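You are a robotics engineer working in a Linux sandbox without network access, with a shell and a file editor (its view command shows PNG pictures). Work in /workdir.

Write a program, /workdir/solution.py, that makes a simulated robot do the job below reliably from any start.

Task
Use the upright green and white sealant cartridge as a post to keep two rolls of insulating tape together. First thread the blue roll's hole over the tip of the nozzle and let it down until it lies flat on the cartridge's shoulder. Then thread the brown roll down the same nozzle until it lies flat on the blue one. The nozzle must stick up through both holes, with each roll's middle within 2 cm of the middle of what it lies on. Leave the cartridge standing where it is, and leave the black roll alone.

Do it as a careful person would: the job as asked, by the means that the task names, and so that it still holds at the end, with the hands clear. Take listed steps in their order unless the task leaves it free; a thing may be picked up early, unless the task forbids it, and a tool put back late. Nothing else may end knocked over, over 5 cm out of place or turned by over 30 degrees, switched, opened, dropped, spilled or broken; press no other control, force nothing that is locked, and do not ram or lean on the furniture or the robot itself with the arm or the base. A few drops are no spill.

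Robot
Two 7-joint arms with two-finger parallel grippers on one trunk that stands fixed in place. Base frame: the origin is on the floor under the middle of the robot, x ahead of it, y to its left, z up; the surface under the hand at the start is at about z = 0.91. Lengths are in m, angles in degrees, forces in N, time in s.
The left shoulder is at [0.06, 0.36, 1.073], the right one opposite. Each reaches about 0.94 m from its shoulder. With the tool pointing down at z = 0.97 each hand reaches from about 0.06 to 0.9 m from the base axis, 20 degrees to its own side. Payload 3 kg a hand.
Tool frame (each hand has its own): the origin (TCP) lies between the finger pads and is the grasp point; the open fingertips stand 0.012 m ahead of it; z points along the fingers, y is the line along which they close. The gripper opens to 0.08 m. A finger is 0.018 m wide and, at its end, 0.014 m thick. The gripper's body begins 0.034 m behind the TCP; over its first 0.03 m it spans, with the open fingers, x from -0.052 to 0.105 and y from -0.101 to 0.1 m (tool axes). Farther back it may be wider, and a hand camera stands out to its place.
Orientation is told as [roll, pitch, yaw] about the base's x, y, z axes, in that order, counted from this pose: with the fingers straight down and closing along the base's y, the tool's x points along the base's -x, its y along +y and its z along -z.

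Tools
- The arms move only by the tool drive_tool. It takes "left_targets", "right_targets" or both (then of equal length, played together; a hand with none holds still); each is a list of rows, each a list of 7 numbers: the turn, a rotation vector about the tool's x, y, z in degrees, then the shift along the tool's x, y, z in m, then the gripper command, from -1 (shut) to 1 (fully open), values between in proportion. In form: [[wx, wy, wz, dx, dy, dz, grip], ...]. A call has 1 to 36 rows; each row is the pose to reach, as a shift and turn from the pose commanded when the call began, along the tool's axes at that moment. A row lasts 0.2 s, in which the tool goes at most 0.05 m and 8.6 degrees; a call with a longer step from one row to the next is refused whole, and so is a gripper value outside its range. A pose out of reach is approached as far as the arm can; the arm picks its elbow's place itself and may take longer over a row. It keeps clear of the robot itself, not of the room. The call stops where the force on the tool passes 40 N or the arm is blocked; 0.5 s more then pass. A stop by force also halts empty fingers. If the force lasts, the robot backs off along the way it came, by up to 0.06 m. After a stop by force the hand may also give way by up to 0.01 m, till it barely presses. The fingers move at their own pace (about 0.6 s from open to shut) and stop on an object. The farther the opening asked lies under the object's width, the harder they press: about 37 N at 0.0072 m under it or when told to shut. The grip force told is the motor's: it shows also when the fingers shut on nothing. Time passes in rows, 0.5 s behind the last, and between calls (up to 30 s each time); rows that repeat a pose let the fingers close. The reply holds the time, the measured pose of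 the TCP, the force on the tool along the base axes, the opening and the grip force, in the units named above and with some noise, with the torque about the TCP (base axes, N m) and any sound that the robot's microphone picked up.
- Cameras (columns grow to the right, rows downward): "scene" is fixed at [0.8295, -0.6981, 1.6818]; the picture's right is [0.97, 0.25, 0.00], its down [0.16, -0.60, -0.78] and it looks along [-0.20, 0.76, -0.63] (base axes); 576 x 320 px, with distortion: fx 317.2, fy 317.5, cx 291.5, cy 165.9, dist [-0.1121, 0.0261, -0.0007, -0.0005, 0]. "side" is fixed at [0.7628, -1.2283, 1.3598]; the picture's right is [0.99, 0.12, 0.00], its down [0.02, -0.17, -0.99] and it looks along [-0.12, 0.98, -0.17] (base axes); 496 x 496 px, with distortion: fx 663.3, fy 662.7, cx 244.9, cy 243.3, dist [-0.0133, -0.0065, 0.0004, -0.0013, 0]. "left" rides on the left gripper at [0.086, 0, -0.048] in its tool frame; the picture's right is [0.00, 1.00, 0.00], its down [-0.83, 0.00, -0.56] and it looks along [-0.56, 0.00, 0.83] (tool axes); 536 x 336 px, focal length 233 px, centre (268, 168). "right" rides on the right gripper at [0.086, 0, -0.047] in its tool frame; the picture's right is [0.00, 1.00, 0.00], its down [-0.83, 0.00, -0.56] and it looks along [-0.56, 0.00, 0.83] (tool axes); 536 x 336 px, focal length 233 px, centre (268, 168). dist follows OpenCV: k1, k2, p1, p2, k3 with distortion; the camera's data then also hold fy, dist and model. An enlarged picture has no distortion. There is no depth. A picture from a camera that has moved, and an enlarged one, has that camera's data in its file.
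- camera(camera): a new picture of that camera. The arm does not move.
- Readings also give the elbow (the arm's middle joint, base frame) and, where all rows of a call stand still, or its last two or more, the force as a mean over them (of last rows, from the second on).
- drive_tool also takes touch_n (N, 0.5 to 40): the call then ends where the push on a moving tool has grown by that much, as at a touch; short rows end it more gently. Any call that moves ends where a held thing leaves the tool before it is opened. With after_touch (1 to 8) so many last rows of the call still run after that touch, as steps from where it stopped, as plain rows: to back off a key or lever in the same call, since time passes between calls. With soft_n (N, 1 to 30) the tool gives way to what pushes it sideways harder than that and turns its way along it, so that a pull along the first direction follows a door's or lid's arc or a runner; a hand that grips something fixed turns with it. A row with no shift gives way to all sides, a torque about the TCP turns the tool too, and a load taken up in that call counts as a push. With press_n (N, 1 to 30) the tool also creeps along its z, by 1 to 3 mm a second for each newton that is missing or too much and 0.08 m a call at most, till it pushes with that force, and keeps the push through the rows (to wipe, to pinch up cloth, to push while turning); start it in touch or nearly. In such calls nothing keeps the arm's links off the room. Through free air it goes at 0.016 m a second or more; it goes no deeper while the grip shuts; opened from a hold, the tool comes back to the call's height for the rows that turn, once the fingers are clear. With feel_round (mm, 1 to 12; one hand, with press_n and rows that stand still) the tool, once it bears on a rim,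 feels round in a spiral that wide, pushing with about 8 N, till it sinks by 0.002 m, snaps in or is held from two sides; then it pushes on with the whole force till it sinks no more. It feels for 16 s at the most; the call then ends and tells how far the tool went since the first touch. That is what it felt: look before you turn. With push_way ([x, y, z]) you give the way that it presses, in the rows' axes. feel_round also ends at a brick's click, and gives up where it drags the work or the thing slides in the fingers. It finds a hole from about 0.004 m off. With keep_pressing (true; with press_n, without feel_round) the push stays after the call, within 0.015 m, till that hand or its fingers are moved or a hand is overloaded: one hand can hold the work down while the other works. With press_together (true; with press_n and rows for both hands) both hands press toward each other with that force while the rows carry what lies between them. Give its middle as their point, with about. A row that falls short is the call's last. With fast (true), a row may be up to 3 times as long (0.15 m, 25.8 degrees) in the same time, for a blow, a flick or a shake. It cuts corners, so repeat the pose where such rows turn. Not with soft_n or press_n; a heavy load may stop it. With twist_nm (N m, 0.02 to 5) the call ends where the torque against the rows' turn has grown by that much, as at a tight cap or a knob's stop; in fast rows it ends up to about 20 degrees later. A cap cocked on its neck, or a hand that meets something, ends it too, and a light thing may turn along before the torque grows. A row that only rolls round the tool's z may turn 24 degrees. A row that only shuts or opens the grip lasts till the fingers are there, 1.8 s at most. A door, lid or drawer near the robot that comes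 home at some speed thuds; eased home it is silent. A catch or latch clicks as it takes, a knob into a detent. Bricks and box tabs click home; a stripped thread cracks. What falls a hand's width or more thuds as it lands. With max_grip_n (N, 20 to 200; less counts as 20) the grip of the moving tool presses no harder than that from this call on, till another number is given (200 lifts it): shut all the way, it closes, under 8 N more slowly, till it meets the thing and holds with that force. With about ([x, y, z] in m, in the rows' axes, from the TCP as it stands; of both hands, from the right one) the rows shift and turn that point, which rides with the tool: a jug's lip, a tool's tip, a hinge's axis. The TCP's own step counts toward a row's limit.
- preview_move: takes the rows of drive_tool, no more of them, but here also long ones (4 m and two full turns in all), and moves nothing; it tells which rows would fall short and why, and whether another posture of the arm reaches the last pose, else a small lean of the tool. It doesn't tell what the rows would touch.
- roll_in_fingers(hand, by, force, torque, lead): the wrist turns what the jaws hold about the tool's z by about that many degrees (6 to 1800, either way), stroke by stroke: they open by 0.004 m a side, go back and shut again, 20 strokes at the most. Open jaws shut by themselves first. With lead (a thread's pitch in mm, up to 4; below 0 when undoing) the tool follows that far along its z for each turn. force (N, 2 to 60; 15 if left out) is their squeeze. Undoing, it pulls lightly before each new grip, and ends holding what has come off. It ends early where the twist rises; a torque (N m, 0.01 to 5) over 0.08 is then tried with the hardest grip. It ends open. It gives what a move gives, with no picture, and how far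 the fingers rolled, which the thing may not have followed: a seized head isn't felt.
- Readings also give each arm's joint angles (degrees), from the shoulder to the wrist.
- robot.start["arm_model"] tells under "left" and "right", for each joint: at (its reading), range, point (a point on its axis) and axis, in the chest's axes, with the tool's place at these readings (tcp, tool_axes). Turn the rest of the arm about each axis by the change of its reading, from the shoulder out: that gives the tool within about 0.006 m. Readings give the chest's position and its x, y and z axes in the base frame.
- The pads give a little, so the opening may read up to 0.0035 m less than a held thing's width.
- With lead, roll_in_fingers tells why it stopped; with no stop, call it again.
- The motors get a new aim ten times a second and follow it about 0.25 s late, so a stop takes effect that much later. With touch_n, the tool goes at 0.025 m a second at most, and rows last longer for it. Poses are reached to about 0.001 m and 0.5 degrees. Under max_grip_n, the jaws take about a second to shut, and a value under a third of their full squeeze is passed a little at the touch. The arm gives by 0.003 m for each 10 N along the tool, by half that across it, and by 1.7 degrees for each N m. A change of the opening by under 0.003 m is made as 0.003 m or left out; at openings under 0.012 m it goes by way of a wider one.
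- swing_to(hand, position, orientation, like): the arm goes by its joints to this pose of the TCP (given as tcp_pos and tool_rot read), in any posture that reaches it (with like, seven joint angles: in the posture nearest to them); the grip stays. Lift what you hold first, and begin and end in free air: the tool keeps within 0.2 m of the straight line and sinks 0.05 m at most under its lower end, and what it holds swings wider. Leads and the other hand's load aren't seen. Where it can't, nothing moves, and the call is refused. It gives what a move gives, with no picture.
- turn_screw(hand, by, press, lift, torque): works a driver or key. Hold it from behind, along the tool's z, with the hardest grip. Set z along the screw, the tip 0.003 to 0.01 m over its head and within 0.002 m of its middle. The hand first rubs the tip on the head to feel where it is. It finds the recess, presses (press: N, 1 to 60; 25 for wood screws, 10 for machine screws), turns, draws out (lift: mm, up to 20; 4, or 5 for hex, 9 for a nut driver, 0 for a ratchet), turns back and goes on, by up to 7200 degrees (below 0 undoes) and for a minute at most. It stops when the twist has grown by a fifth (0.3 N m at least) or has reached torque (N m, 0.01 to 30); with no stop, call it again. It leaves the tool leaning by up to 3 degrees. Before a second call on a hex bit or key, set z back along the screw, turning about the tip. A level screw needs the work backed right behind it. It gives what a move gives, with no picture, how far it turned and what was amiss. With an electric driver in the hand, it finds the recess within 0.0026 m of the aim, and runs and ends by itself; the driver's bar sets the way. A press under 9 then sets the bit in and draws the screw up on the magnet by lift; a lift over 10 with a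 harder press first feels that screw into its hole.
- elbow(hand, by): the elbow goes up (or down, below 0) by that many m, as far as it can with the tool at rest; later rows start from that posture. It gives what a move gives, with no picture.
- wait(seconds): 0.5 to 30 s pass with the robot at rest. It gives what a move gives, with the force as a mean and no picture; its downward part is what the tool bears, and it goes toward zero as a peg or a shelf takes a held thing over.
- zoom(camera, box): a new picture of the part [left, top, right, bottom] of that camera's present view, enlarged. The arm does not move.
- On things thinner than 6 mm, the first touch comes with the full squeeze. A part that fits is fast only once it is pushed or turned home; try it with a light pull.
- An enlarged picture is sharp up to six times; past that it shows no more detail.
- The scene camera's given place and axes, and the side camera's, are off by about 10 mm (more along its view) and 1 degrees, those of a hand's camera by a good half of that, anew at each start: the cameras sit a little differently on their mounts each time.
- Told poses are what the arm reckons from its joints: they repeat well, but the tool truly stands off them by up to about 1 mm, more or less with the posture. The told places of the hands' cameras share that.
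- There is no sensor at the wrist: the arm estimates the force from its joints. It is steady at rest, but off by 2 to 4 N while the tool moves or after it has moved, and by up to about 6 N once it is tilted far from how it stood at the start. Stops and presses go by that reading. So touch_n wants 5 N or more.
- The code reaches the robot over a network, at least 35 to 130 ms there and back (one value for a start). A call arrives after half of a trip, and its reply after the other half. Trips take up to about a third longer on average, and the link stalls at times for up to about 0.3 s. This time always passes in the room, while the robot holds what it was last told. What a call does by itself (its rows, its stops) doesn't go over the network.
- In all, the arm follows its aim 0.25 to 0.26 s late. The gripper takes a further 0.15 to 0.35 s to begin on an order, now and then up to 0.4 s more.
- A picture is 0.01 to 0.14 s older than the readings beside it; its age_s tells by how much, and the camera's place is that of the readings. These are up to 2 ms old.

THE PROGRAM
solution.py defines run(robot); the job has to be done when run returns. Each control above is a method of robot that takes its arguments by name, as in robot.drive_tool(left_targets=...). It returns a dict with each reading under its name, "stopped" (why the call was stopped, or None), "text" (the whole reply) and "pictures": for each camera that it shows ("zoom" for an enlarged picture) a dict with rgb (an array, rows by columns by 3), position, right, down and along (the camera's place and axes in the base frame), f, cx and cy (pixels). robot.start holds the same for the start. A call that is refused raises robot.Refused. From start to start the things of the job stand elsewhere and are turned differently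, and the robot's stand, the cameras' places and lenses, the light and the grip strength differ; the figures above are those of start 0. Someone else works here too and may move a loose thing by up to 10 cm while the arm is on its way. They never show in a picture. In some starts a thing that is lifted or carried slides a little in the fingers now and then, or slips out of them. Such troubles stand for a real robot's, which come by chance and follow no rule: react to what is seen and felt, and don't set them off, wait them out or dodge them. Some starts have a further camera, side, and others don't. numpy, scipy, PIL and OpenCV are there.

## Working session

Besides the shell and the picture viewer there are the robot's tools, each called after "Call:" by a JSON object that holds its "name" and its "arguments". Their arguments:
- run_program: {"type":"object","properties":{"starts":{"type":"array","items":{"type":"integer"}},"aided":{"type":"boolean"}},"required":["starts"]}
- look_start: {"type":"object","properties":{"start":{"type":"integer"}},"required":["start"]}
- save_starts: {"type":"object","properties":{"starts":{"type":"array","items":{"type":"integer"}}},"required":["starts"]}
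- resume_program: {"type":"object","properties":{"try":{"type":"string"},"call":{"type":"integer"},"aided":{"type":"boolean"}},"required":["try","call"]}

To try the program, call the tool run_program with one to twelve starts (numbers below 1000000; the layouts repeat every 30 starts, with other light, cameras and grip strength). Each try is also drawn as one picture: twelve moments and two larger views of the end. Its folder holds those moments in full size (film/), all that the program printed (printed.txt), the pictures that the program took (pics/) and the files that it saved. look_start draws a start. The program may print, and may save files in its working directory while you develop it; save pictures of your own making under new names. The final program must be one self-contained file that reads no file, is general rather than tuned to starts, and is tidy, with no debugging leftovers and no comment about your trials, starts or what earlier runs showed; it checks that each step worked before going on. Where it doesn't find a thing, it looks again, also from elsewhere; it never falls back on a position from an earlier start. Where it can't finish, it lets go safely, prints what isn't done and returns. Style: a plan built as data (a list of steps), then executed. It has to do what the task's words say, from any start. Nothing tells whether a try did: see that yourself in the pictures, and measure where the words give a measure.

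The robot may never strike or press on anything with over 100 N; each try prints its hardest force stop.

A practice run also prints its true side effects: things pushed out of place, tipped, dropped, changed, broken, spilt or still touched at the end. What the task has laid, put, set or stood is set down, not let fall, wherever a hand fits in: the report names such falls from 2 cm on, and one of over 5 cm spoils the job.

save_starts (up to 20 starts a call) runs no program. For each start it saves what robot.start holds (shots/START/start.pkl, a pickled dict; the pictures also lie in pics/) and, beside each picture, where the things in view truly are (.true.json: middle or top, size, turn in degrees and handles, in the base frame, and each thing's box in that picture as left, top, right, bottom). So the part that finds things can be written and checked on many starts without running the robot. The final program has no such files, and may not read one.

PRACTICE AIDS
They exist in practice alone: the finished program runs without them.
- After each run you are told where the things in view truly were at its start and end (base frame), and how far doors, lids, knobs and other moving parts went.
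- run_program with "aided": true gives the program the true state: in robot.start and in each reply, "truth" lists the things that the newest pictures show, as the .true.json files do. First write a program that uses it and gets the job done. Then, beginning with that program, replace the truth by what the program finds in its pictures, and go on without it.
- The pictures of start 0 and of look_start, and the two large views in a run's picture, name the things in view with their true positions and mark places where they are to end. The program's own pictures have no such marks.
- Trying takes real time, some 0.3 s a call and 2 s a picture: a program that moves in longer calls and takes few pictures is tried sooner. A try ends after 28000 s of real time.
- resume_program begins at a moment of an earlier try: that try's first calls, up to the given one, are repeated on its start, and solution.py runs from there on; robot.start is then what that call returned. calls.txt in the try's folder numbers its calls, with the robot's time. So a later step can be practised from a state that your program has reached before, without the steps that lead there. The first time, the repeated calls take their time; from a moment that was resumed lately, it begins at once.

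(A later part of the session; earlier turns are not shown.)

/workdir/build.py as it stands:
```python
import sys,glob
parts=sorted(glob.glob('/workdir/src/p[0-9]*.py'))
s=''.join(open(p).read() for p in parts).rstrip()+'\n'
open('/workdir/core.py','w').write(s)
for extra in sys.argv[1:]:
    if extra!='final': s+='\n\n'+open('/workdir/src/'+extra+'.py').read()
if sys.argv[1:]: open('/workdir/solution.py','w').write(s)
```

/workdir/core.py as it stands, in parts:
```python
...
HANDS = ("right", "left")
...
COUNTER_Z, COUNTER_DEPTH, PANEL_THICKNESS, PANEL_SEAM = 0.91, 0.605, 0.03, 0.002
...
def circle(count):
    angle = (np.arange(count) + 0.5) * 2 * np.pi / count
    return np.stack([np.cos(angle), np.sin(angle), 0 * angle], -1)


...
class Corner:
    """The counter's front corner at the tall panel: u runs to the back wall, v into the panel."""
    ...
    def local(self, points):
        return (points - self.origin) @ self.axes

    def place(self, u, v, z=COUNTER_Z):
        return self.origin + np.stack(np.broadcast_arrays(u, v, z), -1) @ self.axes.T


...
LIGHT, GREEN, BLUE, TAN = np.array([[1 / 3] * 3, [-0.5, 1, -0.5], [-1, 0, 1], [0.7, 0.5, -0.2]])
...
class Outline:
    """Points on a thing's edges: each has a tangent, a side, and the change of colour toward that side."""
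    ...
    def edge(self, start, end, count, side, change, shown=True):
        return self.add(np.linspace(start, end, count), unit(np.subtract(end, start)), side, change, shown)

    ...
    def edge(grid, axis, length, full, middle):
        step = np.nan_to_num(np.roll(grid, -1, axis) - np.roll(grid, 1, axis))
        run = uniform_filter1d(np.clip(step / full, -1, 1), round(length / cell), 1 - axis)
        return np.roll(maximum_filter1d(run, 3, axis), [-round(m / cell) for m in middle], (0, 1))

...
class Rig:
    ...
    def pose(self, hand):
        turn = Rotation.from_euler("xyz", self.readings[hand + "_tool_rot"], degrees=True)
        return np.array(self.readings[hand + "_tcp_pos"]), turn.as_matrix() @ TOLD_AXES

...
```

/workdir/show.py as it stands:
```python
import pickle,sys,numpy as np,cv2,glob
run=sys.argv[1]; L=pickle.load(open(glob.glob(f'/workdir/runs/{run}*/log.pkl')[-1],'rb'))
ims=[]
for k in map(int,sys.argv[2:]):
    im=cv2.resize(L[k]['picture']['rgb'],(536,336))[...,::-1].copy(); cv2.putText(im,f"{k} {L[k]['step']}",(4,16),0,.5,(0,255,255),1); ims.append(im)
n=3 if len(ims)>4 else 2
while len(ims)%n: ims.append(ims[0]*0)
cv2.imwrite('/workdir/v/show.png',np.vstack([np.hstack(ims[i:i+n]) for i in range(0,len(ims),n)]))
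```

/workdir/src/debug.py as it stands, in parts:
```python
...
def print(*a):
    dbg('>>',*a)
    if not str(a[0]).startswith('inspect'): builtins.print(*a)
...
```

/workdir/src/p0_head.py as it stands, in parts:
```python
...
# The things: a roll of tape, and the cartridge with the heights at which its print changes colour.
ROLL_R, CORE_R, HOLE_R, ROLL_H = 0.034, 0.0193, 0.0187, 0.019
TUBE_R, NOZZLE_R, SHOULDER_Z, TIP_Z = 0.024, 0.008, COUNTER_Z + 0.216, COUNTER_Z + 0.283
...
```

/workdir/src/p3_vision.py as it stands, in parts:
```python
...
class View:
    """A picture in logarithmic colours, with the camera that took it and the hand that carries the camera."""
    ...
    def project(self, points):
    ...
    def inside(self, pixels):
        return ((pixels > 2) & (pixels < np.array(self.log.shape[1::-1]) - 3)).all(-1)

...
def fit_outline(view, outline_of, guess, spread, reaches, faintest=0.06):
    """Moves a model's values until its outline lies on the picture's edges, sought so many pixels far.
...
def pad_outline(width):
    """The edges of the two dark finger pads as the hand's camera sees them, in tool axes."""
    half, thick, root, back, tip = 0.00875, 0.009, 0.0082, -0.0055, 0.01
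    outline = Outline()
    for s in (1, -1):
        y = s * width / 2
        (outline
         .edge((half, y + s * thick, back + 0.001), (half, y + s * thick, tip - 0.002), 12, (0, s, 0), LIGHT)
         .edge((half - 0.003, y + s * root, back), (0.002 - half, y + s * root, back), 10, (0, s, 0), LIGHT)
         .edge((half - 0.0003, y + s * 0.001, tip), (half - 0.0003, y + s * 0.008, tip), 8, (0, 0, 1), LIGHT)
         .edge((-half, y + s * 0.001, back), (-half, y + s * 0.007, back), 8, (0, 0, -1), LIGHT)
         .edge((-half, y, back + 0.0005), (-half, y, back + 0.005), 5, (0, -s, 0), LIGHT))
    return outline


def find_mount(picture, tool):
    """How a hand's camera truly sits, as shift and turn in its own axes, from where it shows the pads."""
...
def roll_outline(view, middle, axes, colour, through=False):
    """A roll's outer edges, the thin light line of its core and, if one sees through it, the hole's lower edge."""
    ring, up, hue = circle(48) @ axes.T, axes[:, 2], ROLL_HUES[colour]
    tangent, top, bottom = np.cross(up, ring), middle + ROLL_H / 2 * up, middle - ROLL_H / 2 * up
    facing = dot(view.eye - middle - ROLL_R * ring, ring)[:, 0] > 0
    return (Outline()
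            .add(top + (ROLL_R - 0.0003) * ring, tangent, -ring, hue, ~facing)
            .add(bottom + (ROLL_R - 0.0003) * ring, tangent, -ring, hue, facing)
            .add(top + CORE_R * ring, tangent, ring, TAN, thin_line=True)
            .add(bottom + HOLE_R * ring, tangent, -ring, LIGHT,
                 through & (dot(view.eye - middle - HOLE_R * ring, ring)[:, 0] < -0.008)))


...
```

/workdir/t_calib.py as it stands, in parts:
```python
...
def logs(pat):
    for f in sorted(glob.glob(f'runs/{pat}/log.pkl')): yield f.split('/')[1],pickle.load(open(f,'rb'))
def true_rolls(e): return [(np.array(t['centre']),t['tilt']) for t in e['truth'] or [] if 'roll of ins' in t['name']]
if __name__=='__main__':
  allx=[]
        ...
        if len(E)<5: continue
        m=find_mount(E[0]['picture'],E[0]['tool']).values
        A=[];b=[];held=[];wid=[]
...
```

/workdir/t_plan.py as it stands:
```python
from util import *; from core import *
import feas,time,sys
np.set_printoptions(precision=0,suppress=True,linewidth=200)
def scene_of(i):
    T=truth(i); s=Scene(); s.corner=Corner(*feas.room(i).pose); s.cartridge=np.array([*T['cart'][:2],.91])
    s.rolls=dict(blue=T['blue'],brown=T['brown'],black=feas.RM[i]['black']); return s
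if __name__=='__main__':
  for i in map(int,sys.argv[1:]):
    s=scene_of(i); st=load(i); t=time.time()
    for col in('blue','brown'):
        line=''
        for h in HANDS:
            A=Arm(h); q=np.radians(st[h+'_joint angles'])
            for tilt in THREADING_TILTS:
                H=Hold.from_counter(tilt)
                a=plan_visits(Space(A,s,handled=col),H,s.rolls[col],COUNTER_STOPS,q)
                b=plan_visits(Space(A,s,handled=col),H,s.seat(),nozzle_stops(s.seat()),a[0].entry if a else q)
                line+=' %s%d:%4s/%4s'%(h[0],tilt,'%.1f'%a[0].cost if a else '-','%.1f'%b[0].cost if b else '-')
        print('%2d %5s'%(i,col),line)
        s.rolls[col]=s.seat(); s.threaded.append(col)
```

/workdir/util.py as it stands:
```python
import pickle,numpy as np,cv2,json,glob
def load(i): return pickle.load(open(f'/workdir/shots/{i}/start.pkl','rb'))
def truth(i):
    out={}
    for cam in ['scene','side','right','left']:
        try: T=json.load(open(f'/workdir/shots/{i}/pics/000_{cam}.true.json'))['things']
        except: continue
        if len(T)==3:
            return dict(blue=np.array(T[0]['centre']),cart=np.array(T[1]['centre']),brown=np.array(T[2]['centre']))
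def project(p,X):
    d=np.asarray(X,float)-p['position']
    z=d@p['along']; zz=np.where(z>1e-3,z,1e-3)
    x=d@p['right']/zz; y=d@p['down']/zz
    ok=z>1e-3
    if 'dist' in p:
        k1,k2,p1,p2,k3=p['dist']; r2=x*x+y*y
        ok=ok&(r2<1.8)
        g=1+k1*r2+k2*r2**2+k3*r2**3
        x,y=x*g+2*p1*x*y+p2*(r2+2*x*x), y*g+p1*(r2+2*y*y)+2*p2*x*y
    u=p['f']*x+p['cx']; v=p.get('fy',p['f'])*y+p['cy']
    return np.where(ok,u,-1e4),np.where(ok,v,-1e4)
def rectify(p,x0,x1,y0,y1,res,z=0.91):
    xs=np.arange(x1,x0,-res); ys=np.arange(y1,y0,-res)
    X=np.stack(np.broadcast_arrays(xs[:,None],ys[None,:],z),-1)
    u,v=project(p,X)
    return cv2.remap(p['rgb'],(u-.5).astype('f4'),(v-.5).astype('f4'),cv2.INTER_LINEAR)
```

View /workdir/v/show.png

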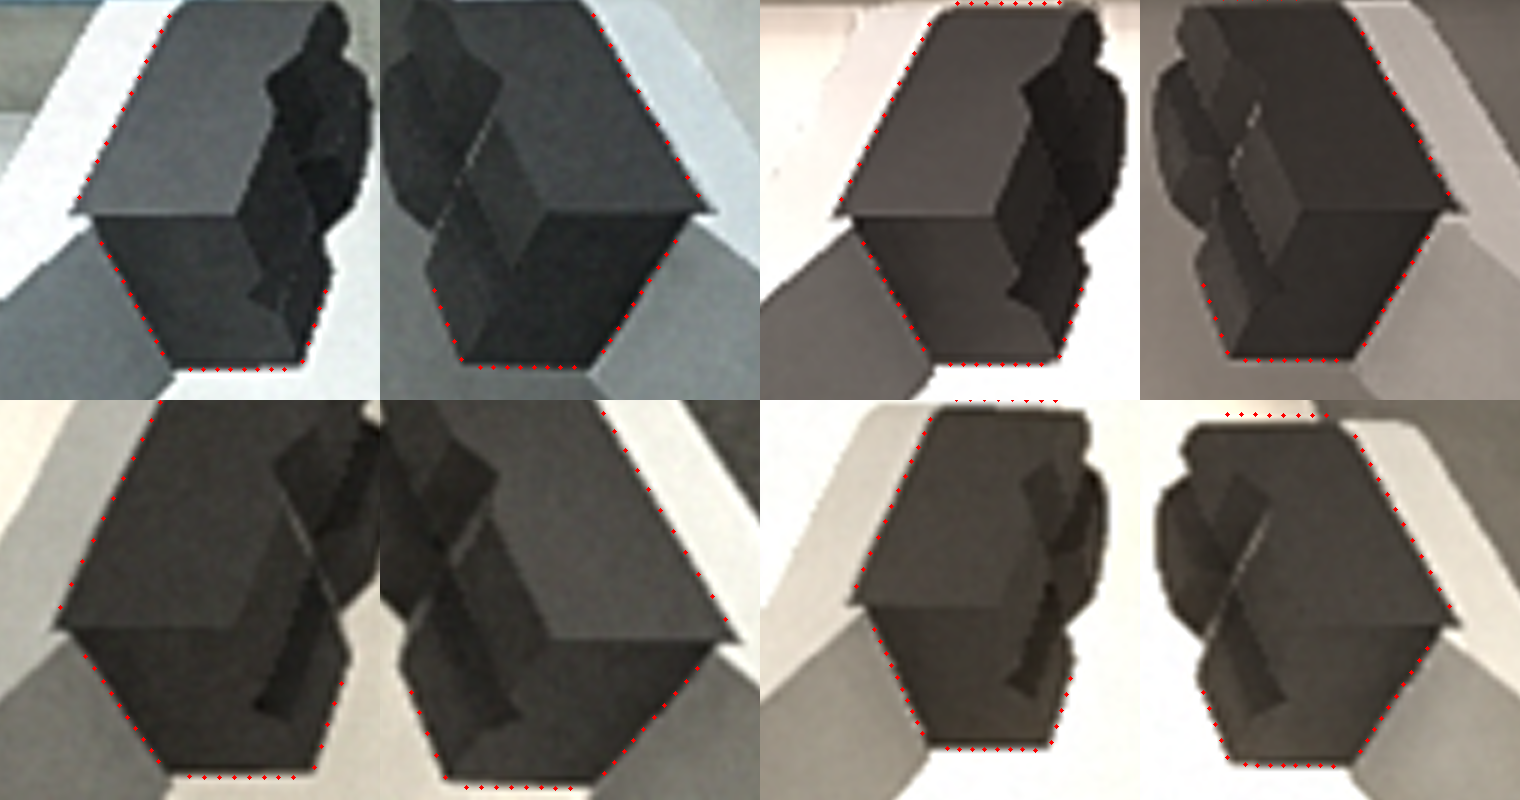

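```bash
cd /workdir && sed -i "s/        m=find_mount(E\[0\]\['picture'\],E\[0\]\['tool'\]).values/        m=np.median([f.values for f in (find_mount(e['picture'],e['tool']) for e in [e for e in E[1:] if e['tool'][2]>.079][:5]) if f.share>.7],0)/" t_calib.py && python3 t_calib.py
```

```text
013_start0 right 31 [-0.27 -0.27 -0.54] [-0.14  0.08 -0.18] held [0.08 0.74 2.02] w0 80.0
013_start1 right 44 [-0.12  0.49 -0.1 ] [ 0.16  0.16 -0.1 ] held [-0.25  0.88  1.83] w0 80.2
013_start10 right 28 [-1.04 -0.44 -1.34] [ 0.19  0.33 -0.35] held [0.23 1.03 1.81] w0 80.0
013_start12 right 17 [-0.57  0.25 -1.88] [ 0.6   0.18 -0.1 ] held [0.2  0.82 1.61] w0 80.0
013_start13 right 32 [ 1.57  1.36 -0.6 ] [ 0.59 -0.03  0.25] held [-1.37  0.62  2.01] w0 79.9
013_start2 left 11 [ 0.59 -0.83 -1.56] [ 0.03 -0.59 -0.1 ] held [0.27 0.91 1.54] w0 80.0
013_start3 right 21 [-0.2   0.01 -1.05] [0.06 0.05 0.03] held [0.16 0.35 1.49] w0 80.0
013_start4 left 28 [-0.3  -0.49 -1.33] [-0.03 -0.02 -0.11] held [0.41 0.79 2.1 ] w0 80.0
013_start5 right 28 [-0.87 -2.29 -1.27] [-0.63  0.32 -0.14] held [0.12 1.28 2.04] w0 79.9
013_start7 right 35 [ 0.31 -0.78  0.15] [-0.09 -0.01 -0.14] held [-0.06  1.7   2.22] w0 79.9
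013_start8 left 26 [ 0.7   0.34 -1.31] [ 0.14 -0.17  0.14] held [-0.26  0.18  1.93] w0 80.0
014_start4 right 2 [0. 0. 0.] [0. 0. 0.] held  w0 80.0
014_start4 left 26 [ 0.28 -0.61 -0.24] [-0.07 -0.06 -0.02] held [0.05 0.71 1.68] w0 80.0
014_start7 right 31 [-0.09 -0.8  -0.83] [-0.05  0.08 -0.23] held [-0.1   1.32  2.27] w0 79.9
014_start9 right 26 [ 0.58  0.19 -1.65] [ 0.68 -0.04  0.03] held [-0.31  1.48  1.92] w0 80.1
[ 0.04 -0.26 -0.91  0.09  0.02 -0.07] [0.64 0.79 0.63 0.32 0.21 0.14]
```

```bash
cd /workdir && sed -i 's/half, thick, root, back, tip = 0.00875, 0.009, 0.0082, -0.0055, 0.01$/half, thick, root, back, tip = 0.00875, 0.0094, 0.0087, -0.0055, 0.0097/' src/p3_vision.py && python3 build.py && python3 t_calib.py | tail -5 && cat > t_radii.py <<'EOF'
from t_calib import *
res=[]
for name,L in logs('01[34]_*'):
    for hand in HANDS:
        E=[e for e in L if e['camera']==hand and e['mount'] is not None]
        if len(E)<9 or name=='014_start4': continue
        m=np.median([f.values for f in (find_mount(e['picture'],e['tool']) for e in [e for e in E[1:] if e['tool'][2]>.079][:4]) if f.share>.7],0)
        for e in E[:30]:
            v=View(e['picture'],e['tool'],m); v.cartridge=e['cartridge']
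            for c,tl in true_rolls(e):
                if min(tl,180-tl)>1.5 or np.linalg.norm(c-v.eye)>.25 or not v.inside(v.project(c)): continue
                def ol(p,col):
                    o=roll_outline(v,np.array([p[0],p[1],c[2]+(.0004 if c[2]<.92 else 0)]),np.eye(3),col,through=bool(e['held']))
                    for k,part in enumerate(o.parts): part[0]=part[0]+circle(48)*p[2+k]
                    return o
                best=max((fit_outline(v,lambda p:ol(p,col),[*c[:2],0,0,0,0],(.004,.004,.002,.002,.002,.002),(6,3,2)) for col in ('blue','brown')),key=lambda f:f.share)
                if best.share>.75: res.append([np.linalg.norm(c-v.eye),*best.values[2:]])
res=np.array(res)*1000
for a,b in((0,115),(115,160),(160,250)):
    r=res[(res[:,0]>a)&(res[:,0]<b)]; print(len(r),np.median(r,0),r.std(0))
EOF
python3 t_radii.py
```

```text
014_start4 right 2 [0. 0. 0.] [0. 0. 0.] held  w0 80.0
014_start4 left 26 [ 0.25 -0.35  0.39] [-0.07 -0.06 -0.04] held [0.06 0.46 1.05] w0 80.0
014_start7 right 31 [-0.13 -0.55 -0.14] [-0.05  0.08 -0.25] held [-0.07  1.06  1.58] w0 79.9
014_start9 right 26 [ 0.6   0.37 -1.07] [ 0.69 -0.05  0.03] held [-0.31  1.33  1.35] w0 80.1
[ 0.05 -0.08 -0.37  0.09  0.02 -0.07] [0.66 0.78 0.57 0.32 0.21 0.13]
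73 [107.45  -0.36   0.    -0.33  -0.2 ] [5.19 0.17 0.   0.09 0.43]
24 [116.88  -0.39   0.    -0.3   -0.07] [7.58 0.14 0.   0.09 0.45]
105 [203.15  -0.52  -0.26  -0.28   0.  ] [21.6   0.73  0.31  0.11  0.95]
```

```bash
cd /workdir && sed -i 's/^ROLL_R, CORE_R, HOLE_R, ROLL_H = 0.034, 0.0193, 0.0187, 0.019/ROLL_R, CORE_R, HOLE_R, ROLL_H = 0.034, 0.019, 0.0185, 0.019/' src/p0_head.py && sed -i 's/(ROLL_R - 0.0003)/(ROLL_R - 0.0007)/' src/p3_vision.py && python3 build.py && cat > t_post.py <<'EOF'
from t_calib import *
ims=[]
for run,ks in (('013_start3',(7,8,15,16)),('013_start10',(7,8,15,16)),('013_start0',(7,8,14,10))):
    L=pickle.load(open(f'runs/{run}/log.pkl','rb'))
    for k in ks:
        e=L[k]; im=e['picture']['rgb'][130:336,165:371,::-1]
        ims.append(cv2.resize(im,None,fx=2,fy=2,interpolation=cv2.INTER_CUBIC))
cv2.imwrite('v/show.png',np.vstack([np.hstack(ims[i:i+4]) for i in (0,4,8)]))
EOF
python3 t_post.py
```

```text
(no output)
```

View /workdir/v/show.png

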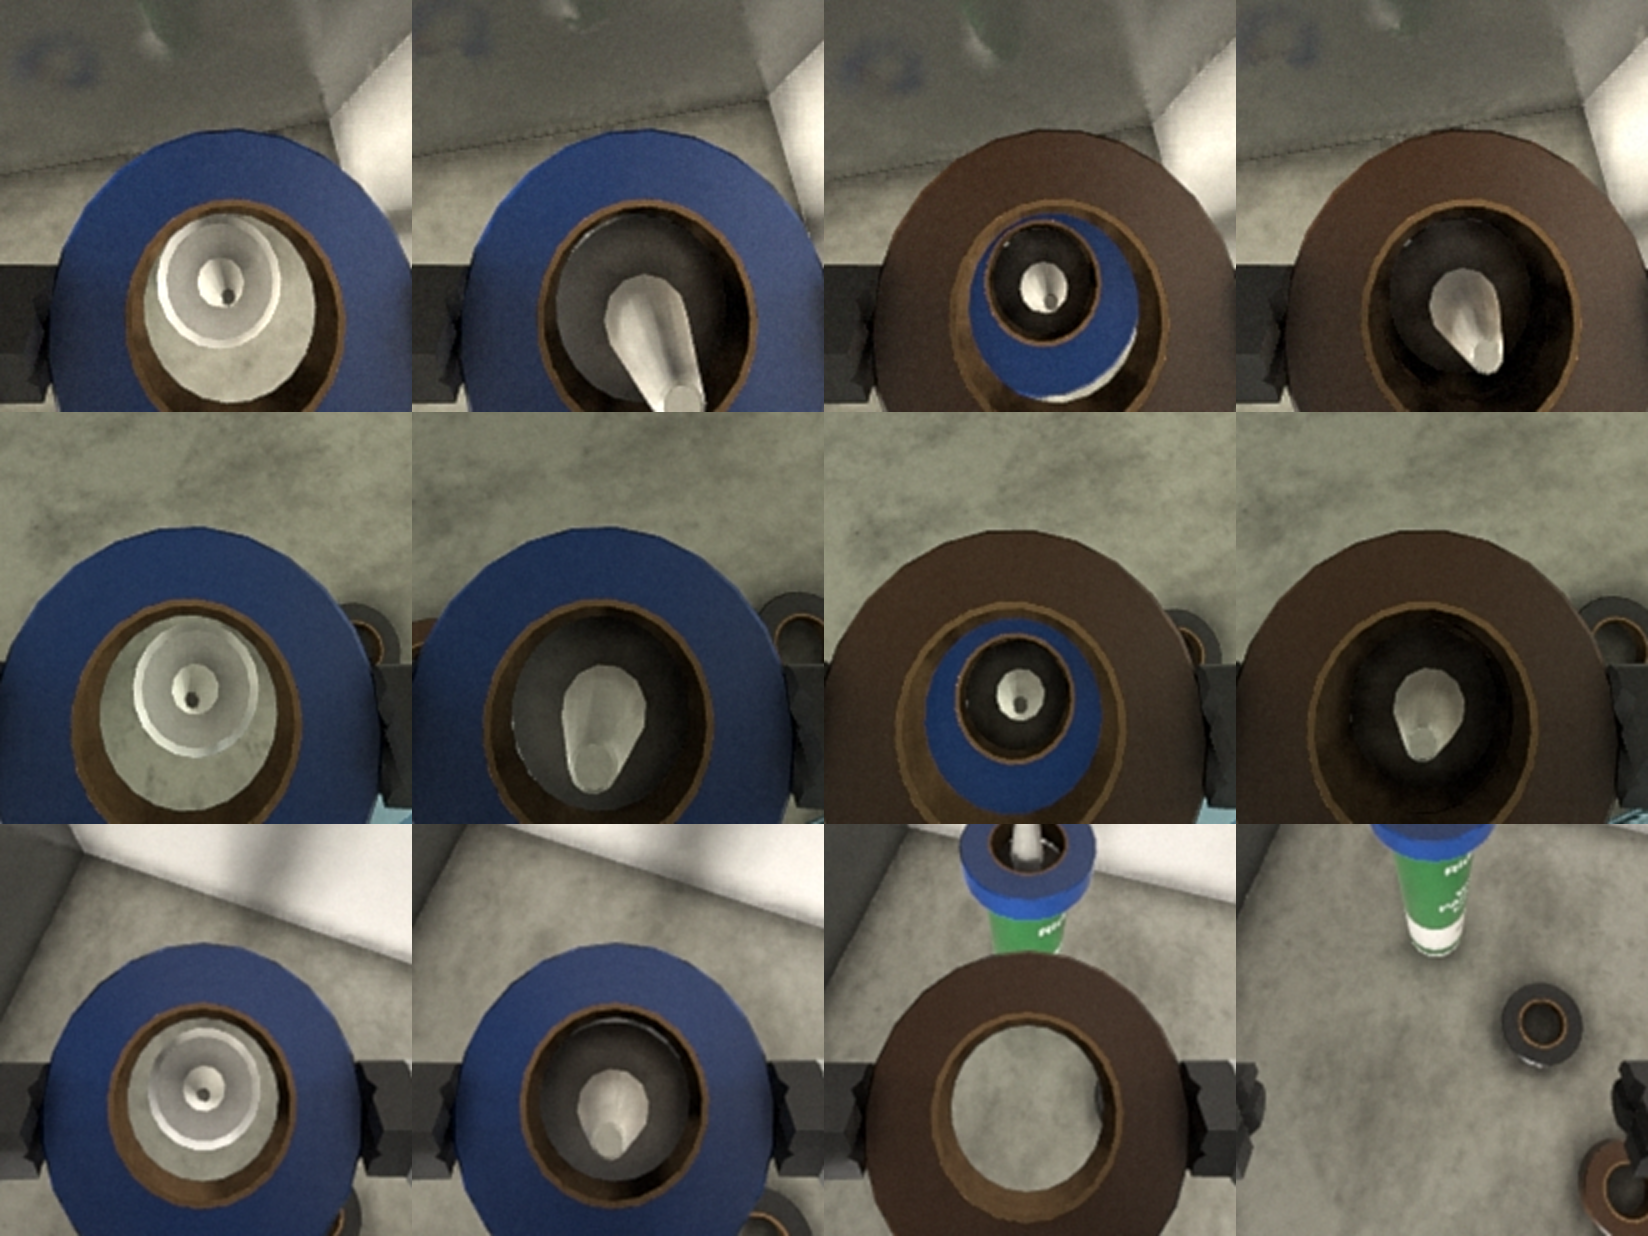

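```bash
cd /workdir && python3 - <<'EOF'
from t_calib import *
for name,L in logs('01[234]_*'):
    cart=[np.array(t['centre']) for e in L for t in e['truth'] or [] if 'cartr' in t['name']]
    print(name,'cart moved',np.ptp(cart,axis=0)*1000, end=' | ')
    for k,e in enumerate(L):
        if e['step'] in('lower','inspect') and (name.endswith('start7') or e['step']=='inspect'):
            if name.endswith('start7'): print('\n   ',k,e['step'],end=' ')
            print([(((c-cart[-1])*1000).round().astype(int).tolist(),t) for c,t in true_rolls(e) if c[2]>1.1],end=' ')
    print()
EOF
python3 show.py 014_start7 20 21 22 23 33 35
```

```text
012_start9 cart moved [0. 0. 0.] | [([-1, -3, 85], 1)] [([-1, -3, 85], 2), ([-2, -3, 104], 2)] 
013_start0 cart moved [0. 0. 0.] | [([3, 0, 85], 1)] 
013_start1 cart moved [0. 0. 0.] | [([-1, 0, 85], 1)] [([-2, 0, 85], 1), ([-1, 1, 104], 1)] 
013_start10 cart moved [0. 0. 0.] | [([-2, 0, 85], 1)] [([-2, 0, 85], 1), ([-1, 0, 104], 1)] 
013_start12 cart moved [0. 0. 0.] | [([-3, -6, 85], 3)] [([-3, -5, 85], 3), ([-3, -4, 104], 3)] 
013_start13 cart moved [0. 0. 0.] | [([0, -1, 85], 0)] [([0, -1, 85], 1), ([0, -1, 104], 1)] 
013_start2 cart moved [0. 0. 1.] | [([0, -5, 85], 2)] [([0, -5, 85], 2), ([3, -6, 104], 2)] 
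013_start3 cart moved [0. 0. 0.] | [([0, 2, 85], 1)] [([0, 2, 85], 1), ([0, 2, 104], 1)] 
013_start4 cart moved [0. 0. 0.] | [([-4, 1, 85], 2)] [([-4, 1, 85], 2), ([1, 1, 104], 2)] 
013_start5 cart moved [0. 0. 0.] | [([-1, 2, 85], 1)] 
013_start6 cart moved [0. 0. 0.] | 
013_start7 cart moved [0. 0. 0.] | 
    33 lower [([-4, -3, 165], 0)] 
    34 lower [([-4, -4, 89], 0)] 
    35 lower [([-9, -4, 84], 9)] 
    36 inspect [([-9, -4, 84], 9)] 
013_start8 cart moved [0. 0. 0.] | [([-1, -1, 85], 1)] [([-1, -1, 85], 1), ([-2, 2, 104], 1)] 
014_start4 cart moved [0. 0. 0.] | 
014_start7 cart moved [0. 0. 0.] | 
    20 lower [([-4, 0, 165], 180)] 
    21 lower [([-4, -1, 89], 180)] 
    22 lower [([-9, -5, 84], 171)] 
    23 inspect [([-9, -5, 84], 171)] 
    32 lower [([-9, -5, 84], 171), ([-4, -1, 165], 0)] 
    33 lower [([-9, -5, 84], 173), ([-4, -2, 107], 1)] 
    34 lower [([-9, -5, 84], 170), ([-10, -5, 103], 10)] 
    35 inspect [([-9, -5, 84], 170), ([-10, -5, 103], 10)] 
014_start9 cart moved [0. 0. 0.] | [([-2, -4, 85], 2)] [([-2, -4, 85], 2), ([0, -3, 104], 2)] 
```

View /workdir/v/show.png

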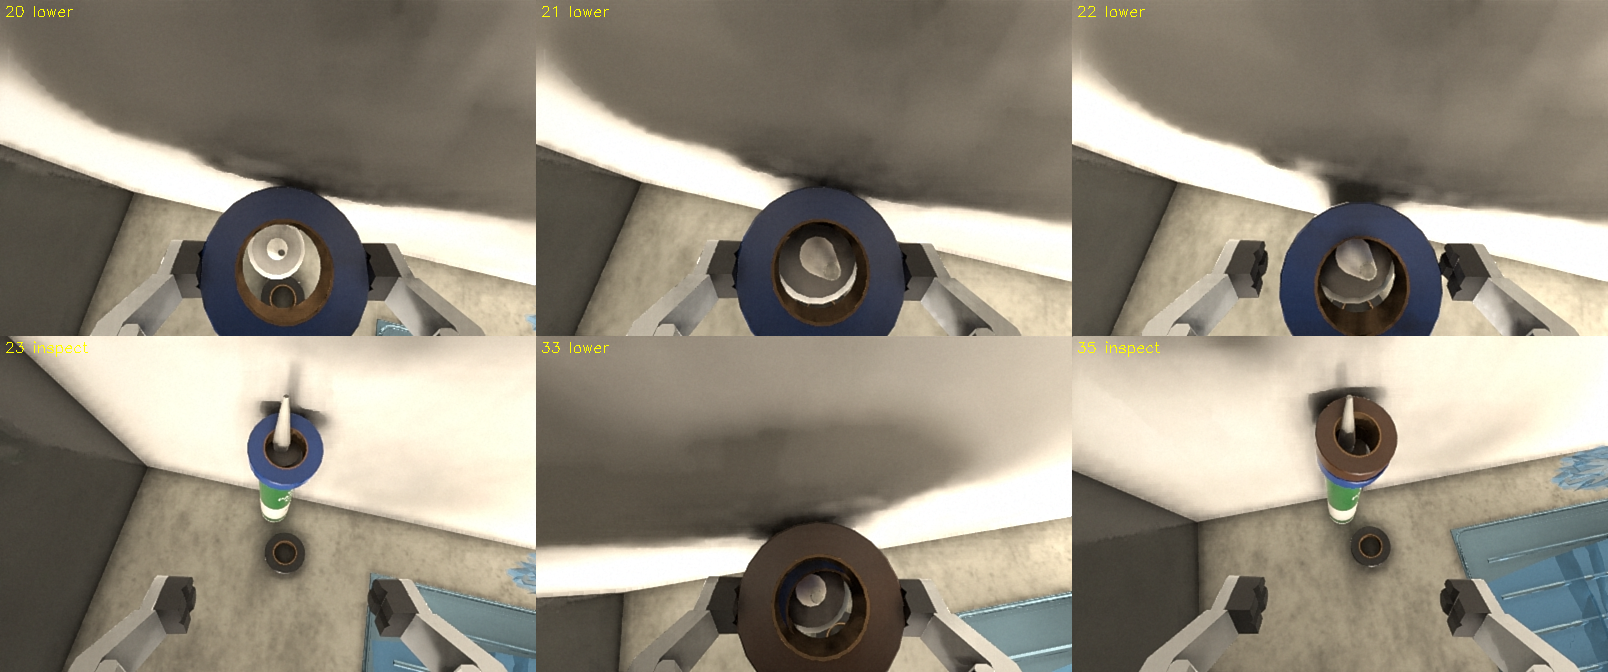

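```bash
cd /workdir
cat > t_wall.py <<'EOF'
from t_calib import *
def mount_of(L,hand):
    E=[e for e in L if e['camera']==hand and e['mount'] is not None]
    return np.median([f.values for f in (find_mount(e['picture'],e['tool']) for e in [e for e in E[1:] if e['tool'][2]>.079][:4]) if f.share>.7] or [E[0]['mount']],0)
if __name__=='__main__':
  for name,L in logs('013_start*'):
    cart=[np.array(t['centre']) for e in L for t in e['truth'] or [] if 'cartr' in t['name']][0]
    C=Corner(*L[-1]['corner']); yaw=np.round(np.degrees(np.median([e['corner'][2] for e in L[3:] or L if e['corner'] is not None] or [0])),1)
    M={h:mount_of(L,h) for h in HANDS}
    out={'panel':[], 'wall':[]}
    for k,e in enumerate(L[:36]):
        if e['camera']=='scene' or e['corner'] is None: continue
        v=View(e['picture'],e['tool'],M[e['camera']]); v.cartridge=cart; C=Corner(*e['corner'][:2],np.radians(yaw)); u0,v0,_=C.local(cart); U,V,_=C.axes.T
        for what in out:
            if what=='panel':
                ol=lambda d:Outline().edge(C.place(u0-.15,d[0]),C.place(min(u0+.15,.59),d[0]),60,-V,LIGHT); g=0; mid=C.place(u0,0)
            else:
                ol=lambda d:Outline().edge(C.place(d[0],min(v0+.15,-.02)),C.place(d[0],v0-.15),60,U,LIGHT); g=COUNTER_DEPTH; mid=C.place(g,v0)
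            d,sh=fit_outline(v,ol,[g],[.006],(9,5,2))
            if sh>.5: out[what].append((np.linalg.norm(v.eye-mid)*1000,(d[0]-(v0 if what=='panel' else u0))*1000))
    print(name,yaw)
    for w,r in out.items(): print('   ',w,' '.join('%.0f:%.1f'%x for x in sorted(r)[:12]))
EOF
python3 t_wall.py
```

```text
013_start0 -0.0
    panel 390:184.9 390:185.0 460:184.4 490:185.8 490:185.1 491:185.1 494:184.9 494:185.4 494:186.4 495:185.4 497:185.7 497:185.5
    wall 375:158.2 375:158.2 447:157.9 504:158.7 506:157.9 506:158.2 507:158.2 508:157.8 508:157.9 508:158.5 509:158.7 509:158.1
013_start1 -0.1
    panel 298:225.1 299:225.4 415:227.3 415:228.2 428:225.8 428:225.9 429:226.2 429:226.0 451:224.6 479:225.7 488:225.9 519:228.8
    wall 440:368.4 440:366.9 514:366.2 514:366.5 519:366.8 519:366.5 561:367.1 562:366.9 564:366.9 568:366.6 576:366.6 584:366.8
013_start10 -0.7
    panel 307:328.7 307:328.3 462:329.9 462:329.9 473:328.7 474:329.8 474:329.7 518:329.7 518:329.8 546:327.7 600:328.6 602:328.8
    wall 523:413.9 523:414.0 534:414.1 535:413.8 574:414.9 575:415.1 609:414.5 611:414.7 616:414.3 623:414.6 665:411.0
013_start12 -45.2
    panel 274:31.4 274:31.4 312:29.3 313:29.5 416:30.2 443:28.5 445:29.0 445:29.4 446:28.7 463:29.6
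    wall 506:357.2 506:357.3 546:358.6 546:357.6 549:357.1 558:356.8 564:358.1
013_start13 0.1
    panel 273:77.8 324:78.2 325:78.4 381:77.6 381:78.1 447:75.6 448:75.9 457:76.8 457:77.0 458:76.5 458:76.7 490:76.4
    wall 294:201.2 372:197.7 373:197.9 389:200.2 390:200.0 405:200.2 458:197.9 461:197.8 473:199.4 474:199.2 476:199.4 478:199.5
013_start2 0.2
    panel 244:30.1 245:30.1 426:29.9 439:29.5 441:30.0 441:29.7 441:29.6 495:37.8
    wall 507:447.1 619:448.7 620:448.8
013_start3 -0.1
    panel 260:98.2 261:98.6 341:97.2 341:97.3 360:97.2 360:97.3 435:98.3 459:98.5 460:98.5 460:98.6 460:98.4 593:97.5
    wall 354:124.1 354:124.3 372:124.2 446:124.5 448:124.8 448:124.6 449:124.7 457:124.3
013_start4 0.0
    panel 306:126.5 307:126.2 351:125.5 352:126.4 359:125.9 360:126.1 383:125.7 383:126.2 433:124.8 440:124.8 452:125.8 453:125.9
    wall 375:160.2 375:160.0 395:160.1 395:160.1 427:157.4 428:158.9 444:160.1 450:159.8 501:159.7 502:159.9 504:160.4 504:159.6
013_start5 -0.2
    panel 246:69.3 247:69.1 420:70.4 443:71.1 445:72.3 445:71.7 496:69.1
    wall 427:288.1 428:288.1 497:288.9 535:284.0 555:288.7 556:288.3 558:289.3 561:289.2 561:289.1 562:289.3 562:289.3 562:289.5Traceback (most recent call last):
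  File "/workdir/t_wall.py", line 8, in <module>
    C=Corner(*L[-1]['corner']); yaw=np.round(np.degrees(np.median([e['corner'][2] for e in L[3:] or L if e['corner'] is not None] or [0])),1)
TypeError: core.Corner() argument after * must be an iterable, not NoneType
```

```bash
cd /workdir && sed -i "s/logs('013_start\*')/logs('01[34]_start[789]')/; s/    C=Corner(\*L\[-1\]\['corner'\]); yaw/    yaw/" t_wall.py && python3 t_wall.py; python3 - <<'EOF'
from t_plan import *
for i in range(30):
    s=scene_of(i); f=lambda p:(s.corner.local(p)[:2]*100).round().astype(int).tolist()
    print(i,'yaw %.0f'%np.degrees(s.corner.pose[2]),'cart',f(s.cartridge),'blue',f(s.rolls['blue']),'brown',f(s.rolls['brown']),'black',f(s.rolls['black']),'abs',(s.cartridge[:2]*100).round())
EOF
```

```text
013_start7 -0.3
    panel 274:259.5 275:258.9 283:258.2 284:260.3 431:259.7 431:259.4 439:258.1 494:259.3 507:255.7 585:256.3 599:257.7 625:255.7
    wall 246:30.7 283:29.9 285:30.9 349:30.9 421:30.9 447:30.6 450:31.3 652:28.9
013_start8 0.1
    panel 273:37.8 274:37.6 364:37.3 364:37.0 447:36.9 450:37.4 450:37.4 450:37.2 451:37.1 524:37.1
    wall 332:255.5 334:254.9 430:256.1 430:256.0 444:256.2 444:256.0 472:255.5 472:255.6 493:256.1 493:256.4 501:255.4 520:256.1
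014_start7 -0.2
    panel 245:258.7 245:258.9 416:258.9 423:259.7 423:259.7 429:259.1 442:259.3 485:259.7 488:258.8 489:259.3 490:258.8 511:259.0
    wall 287:29.8 287:29.1 340:30.5 359:30.9 430:29.2 440:29.3 441:30.9 441:30.5 441:30.3 441:31.0 568:30.6 590:29.8
014_start9 0.2
    panel 294:60.8 294:60.5 298:61.9 299:61.9 333:61.8 333:61.8 349:60.8 442:60.8 442:60.8 449:60.7 451:60.8 451:60.8
    wall 428:270.4 428:270.1 439:269.3 439:269.8 488:269.8 491:270.2 500:269.8 511:269.3 511:269.3 512:269.7 513:269.3 514:268.9
0 yaw -0 cart [45, -18] blue [5, -5] brown [29, -38] black [39, -28] abs [89. -2.]
1 yaw -0 cart [23, -23] blue [3, -4] brown [22, -37] black [32, -32] abs [63. -1.]
2 yaw -0 cart [16, -3] blue [25, -7] brown [5, -34] black [25, -29] abs [36. 48.]
3 yaw 0 cart [48, -10] blue [37, -10] brown [17, -29] black [41, -29] abs [77.  2.]
4 yaw 0 cart [44, -13] blue [29, -12] brown [29, -38] black [40, -30] abs [94. 19.]
5 yaw -0 cart [32, -7] blue [21, -10] brown [7, -22] black [26, -29] abs [81. 14.]
6 yaw -0 cart [27, -25] blue [48, -16] brown [19, -39] black [46, -32] abs [67. -4.]
7 yaw -0 cart [57, -26] blue [7, -11] brown [20, -36] black [48, -29] abs [ 92. -20.]
8 yaw -0 cart [35, -4] blue [40, -15] brown [27, -25] black [40, -29] abs [79. 42.]
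9 yaw -0 cart [33, -6] blue [24, -19] brown [7, -28] black [30, -33] abs [73. 15.]
10 yaw -0 cart [18, -33] blue [4, -16] brown [7, -29] black [30, -35] abs [83. -7.]
11 yaw -0 cart [39, -3] blue [29, -17] brown [15, -22] black [59, -3] abs [90. 28.]
12 yaw -45 cart [24, -3] blue [5, -7] brown [11, -20] black [26, -30] abs [ 79. -26.]
13 yaw -0 cart [40, -8] blue [41, -18] brown [18, -22] black [44, -29] abs [70.  3.]
14 yaw -0 cart [32, -15] blue [17, -7] brown [27, -38] black [31, -25] abs [86. 12.]
15 yaw -0 cart [44, -12] blue [19, -18] brown [8, -40] black [42, -28] abs [89. 14.]
16 yaw -0 cart [13, -27] blue [15, -13] brown [4, -25] black [29, -35] abs [89. -6.]
17 yaw -0 cart [27, -18] blue [46, -18] brown [24, -29] black [49, -30] abs [66.  4.]
18 yaw -45 cart [20, -7] blue [5, -5] brown [8, -30] black [30, -24] abs [ 88. -11.]
19 yaw -0 cart [15, -19] blue [28, -4] brown [4, -20] black [39, -29] abs [60. -3.]
20 yaw 0 cart [47, -28] blue [4, -21] brown [11, -34] black [37, -29] abs [86. -7.]
21 yaw -0 cart [48, -19] blue [25, -11] brown [21, -38] black [41, -29] abs [87.  2.]
22 yaw -0 cart [32, -3] blue [23, -14] brown [13, -37] black [37, -30] abs [82. 38.]
23 yaw -0 cart [3, -18] blue [39, -6] brown [23, -37] black [38, -28] abs [48. -2.]
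24 yaw 45 cart [10, -26] blue [9, -8] brown [20, -16] black [24, -31] abs [59. 52.]
25 yaw -45 cart [20, -10] blue [29, -9] brown [19, -33] black [29, -24] abs [ 65. -56.]
26 yaw -0 cart [6, -35] blue [35, -9] brown [21, -30] black [36, -29] abs [ 50. -19.]
27 yaw -0 cart [11, -20] blue [10, -5] brown [5, -34] black [45, -28] abs [76.  1.]
28 yaw -0 cart [27, -18] blue [13, -19] brown [5, -34] black [23, -28] abs [92.  3.]
29 yaw -0 cart [15, -30] blue [4, -26] brown [3, -39] black [29, -34] abs [91. -9.]
```

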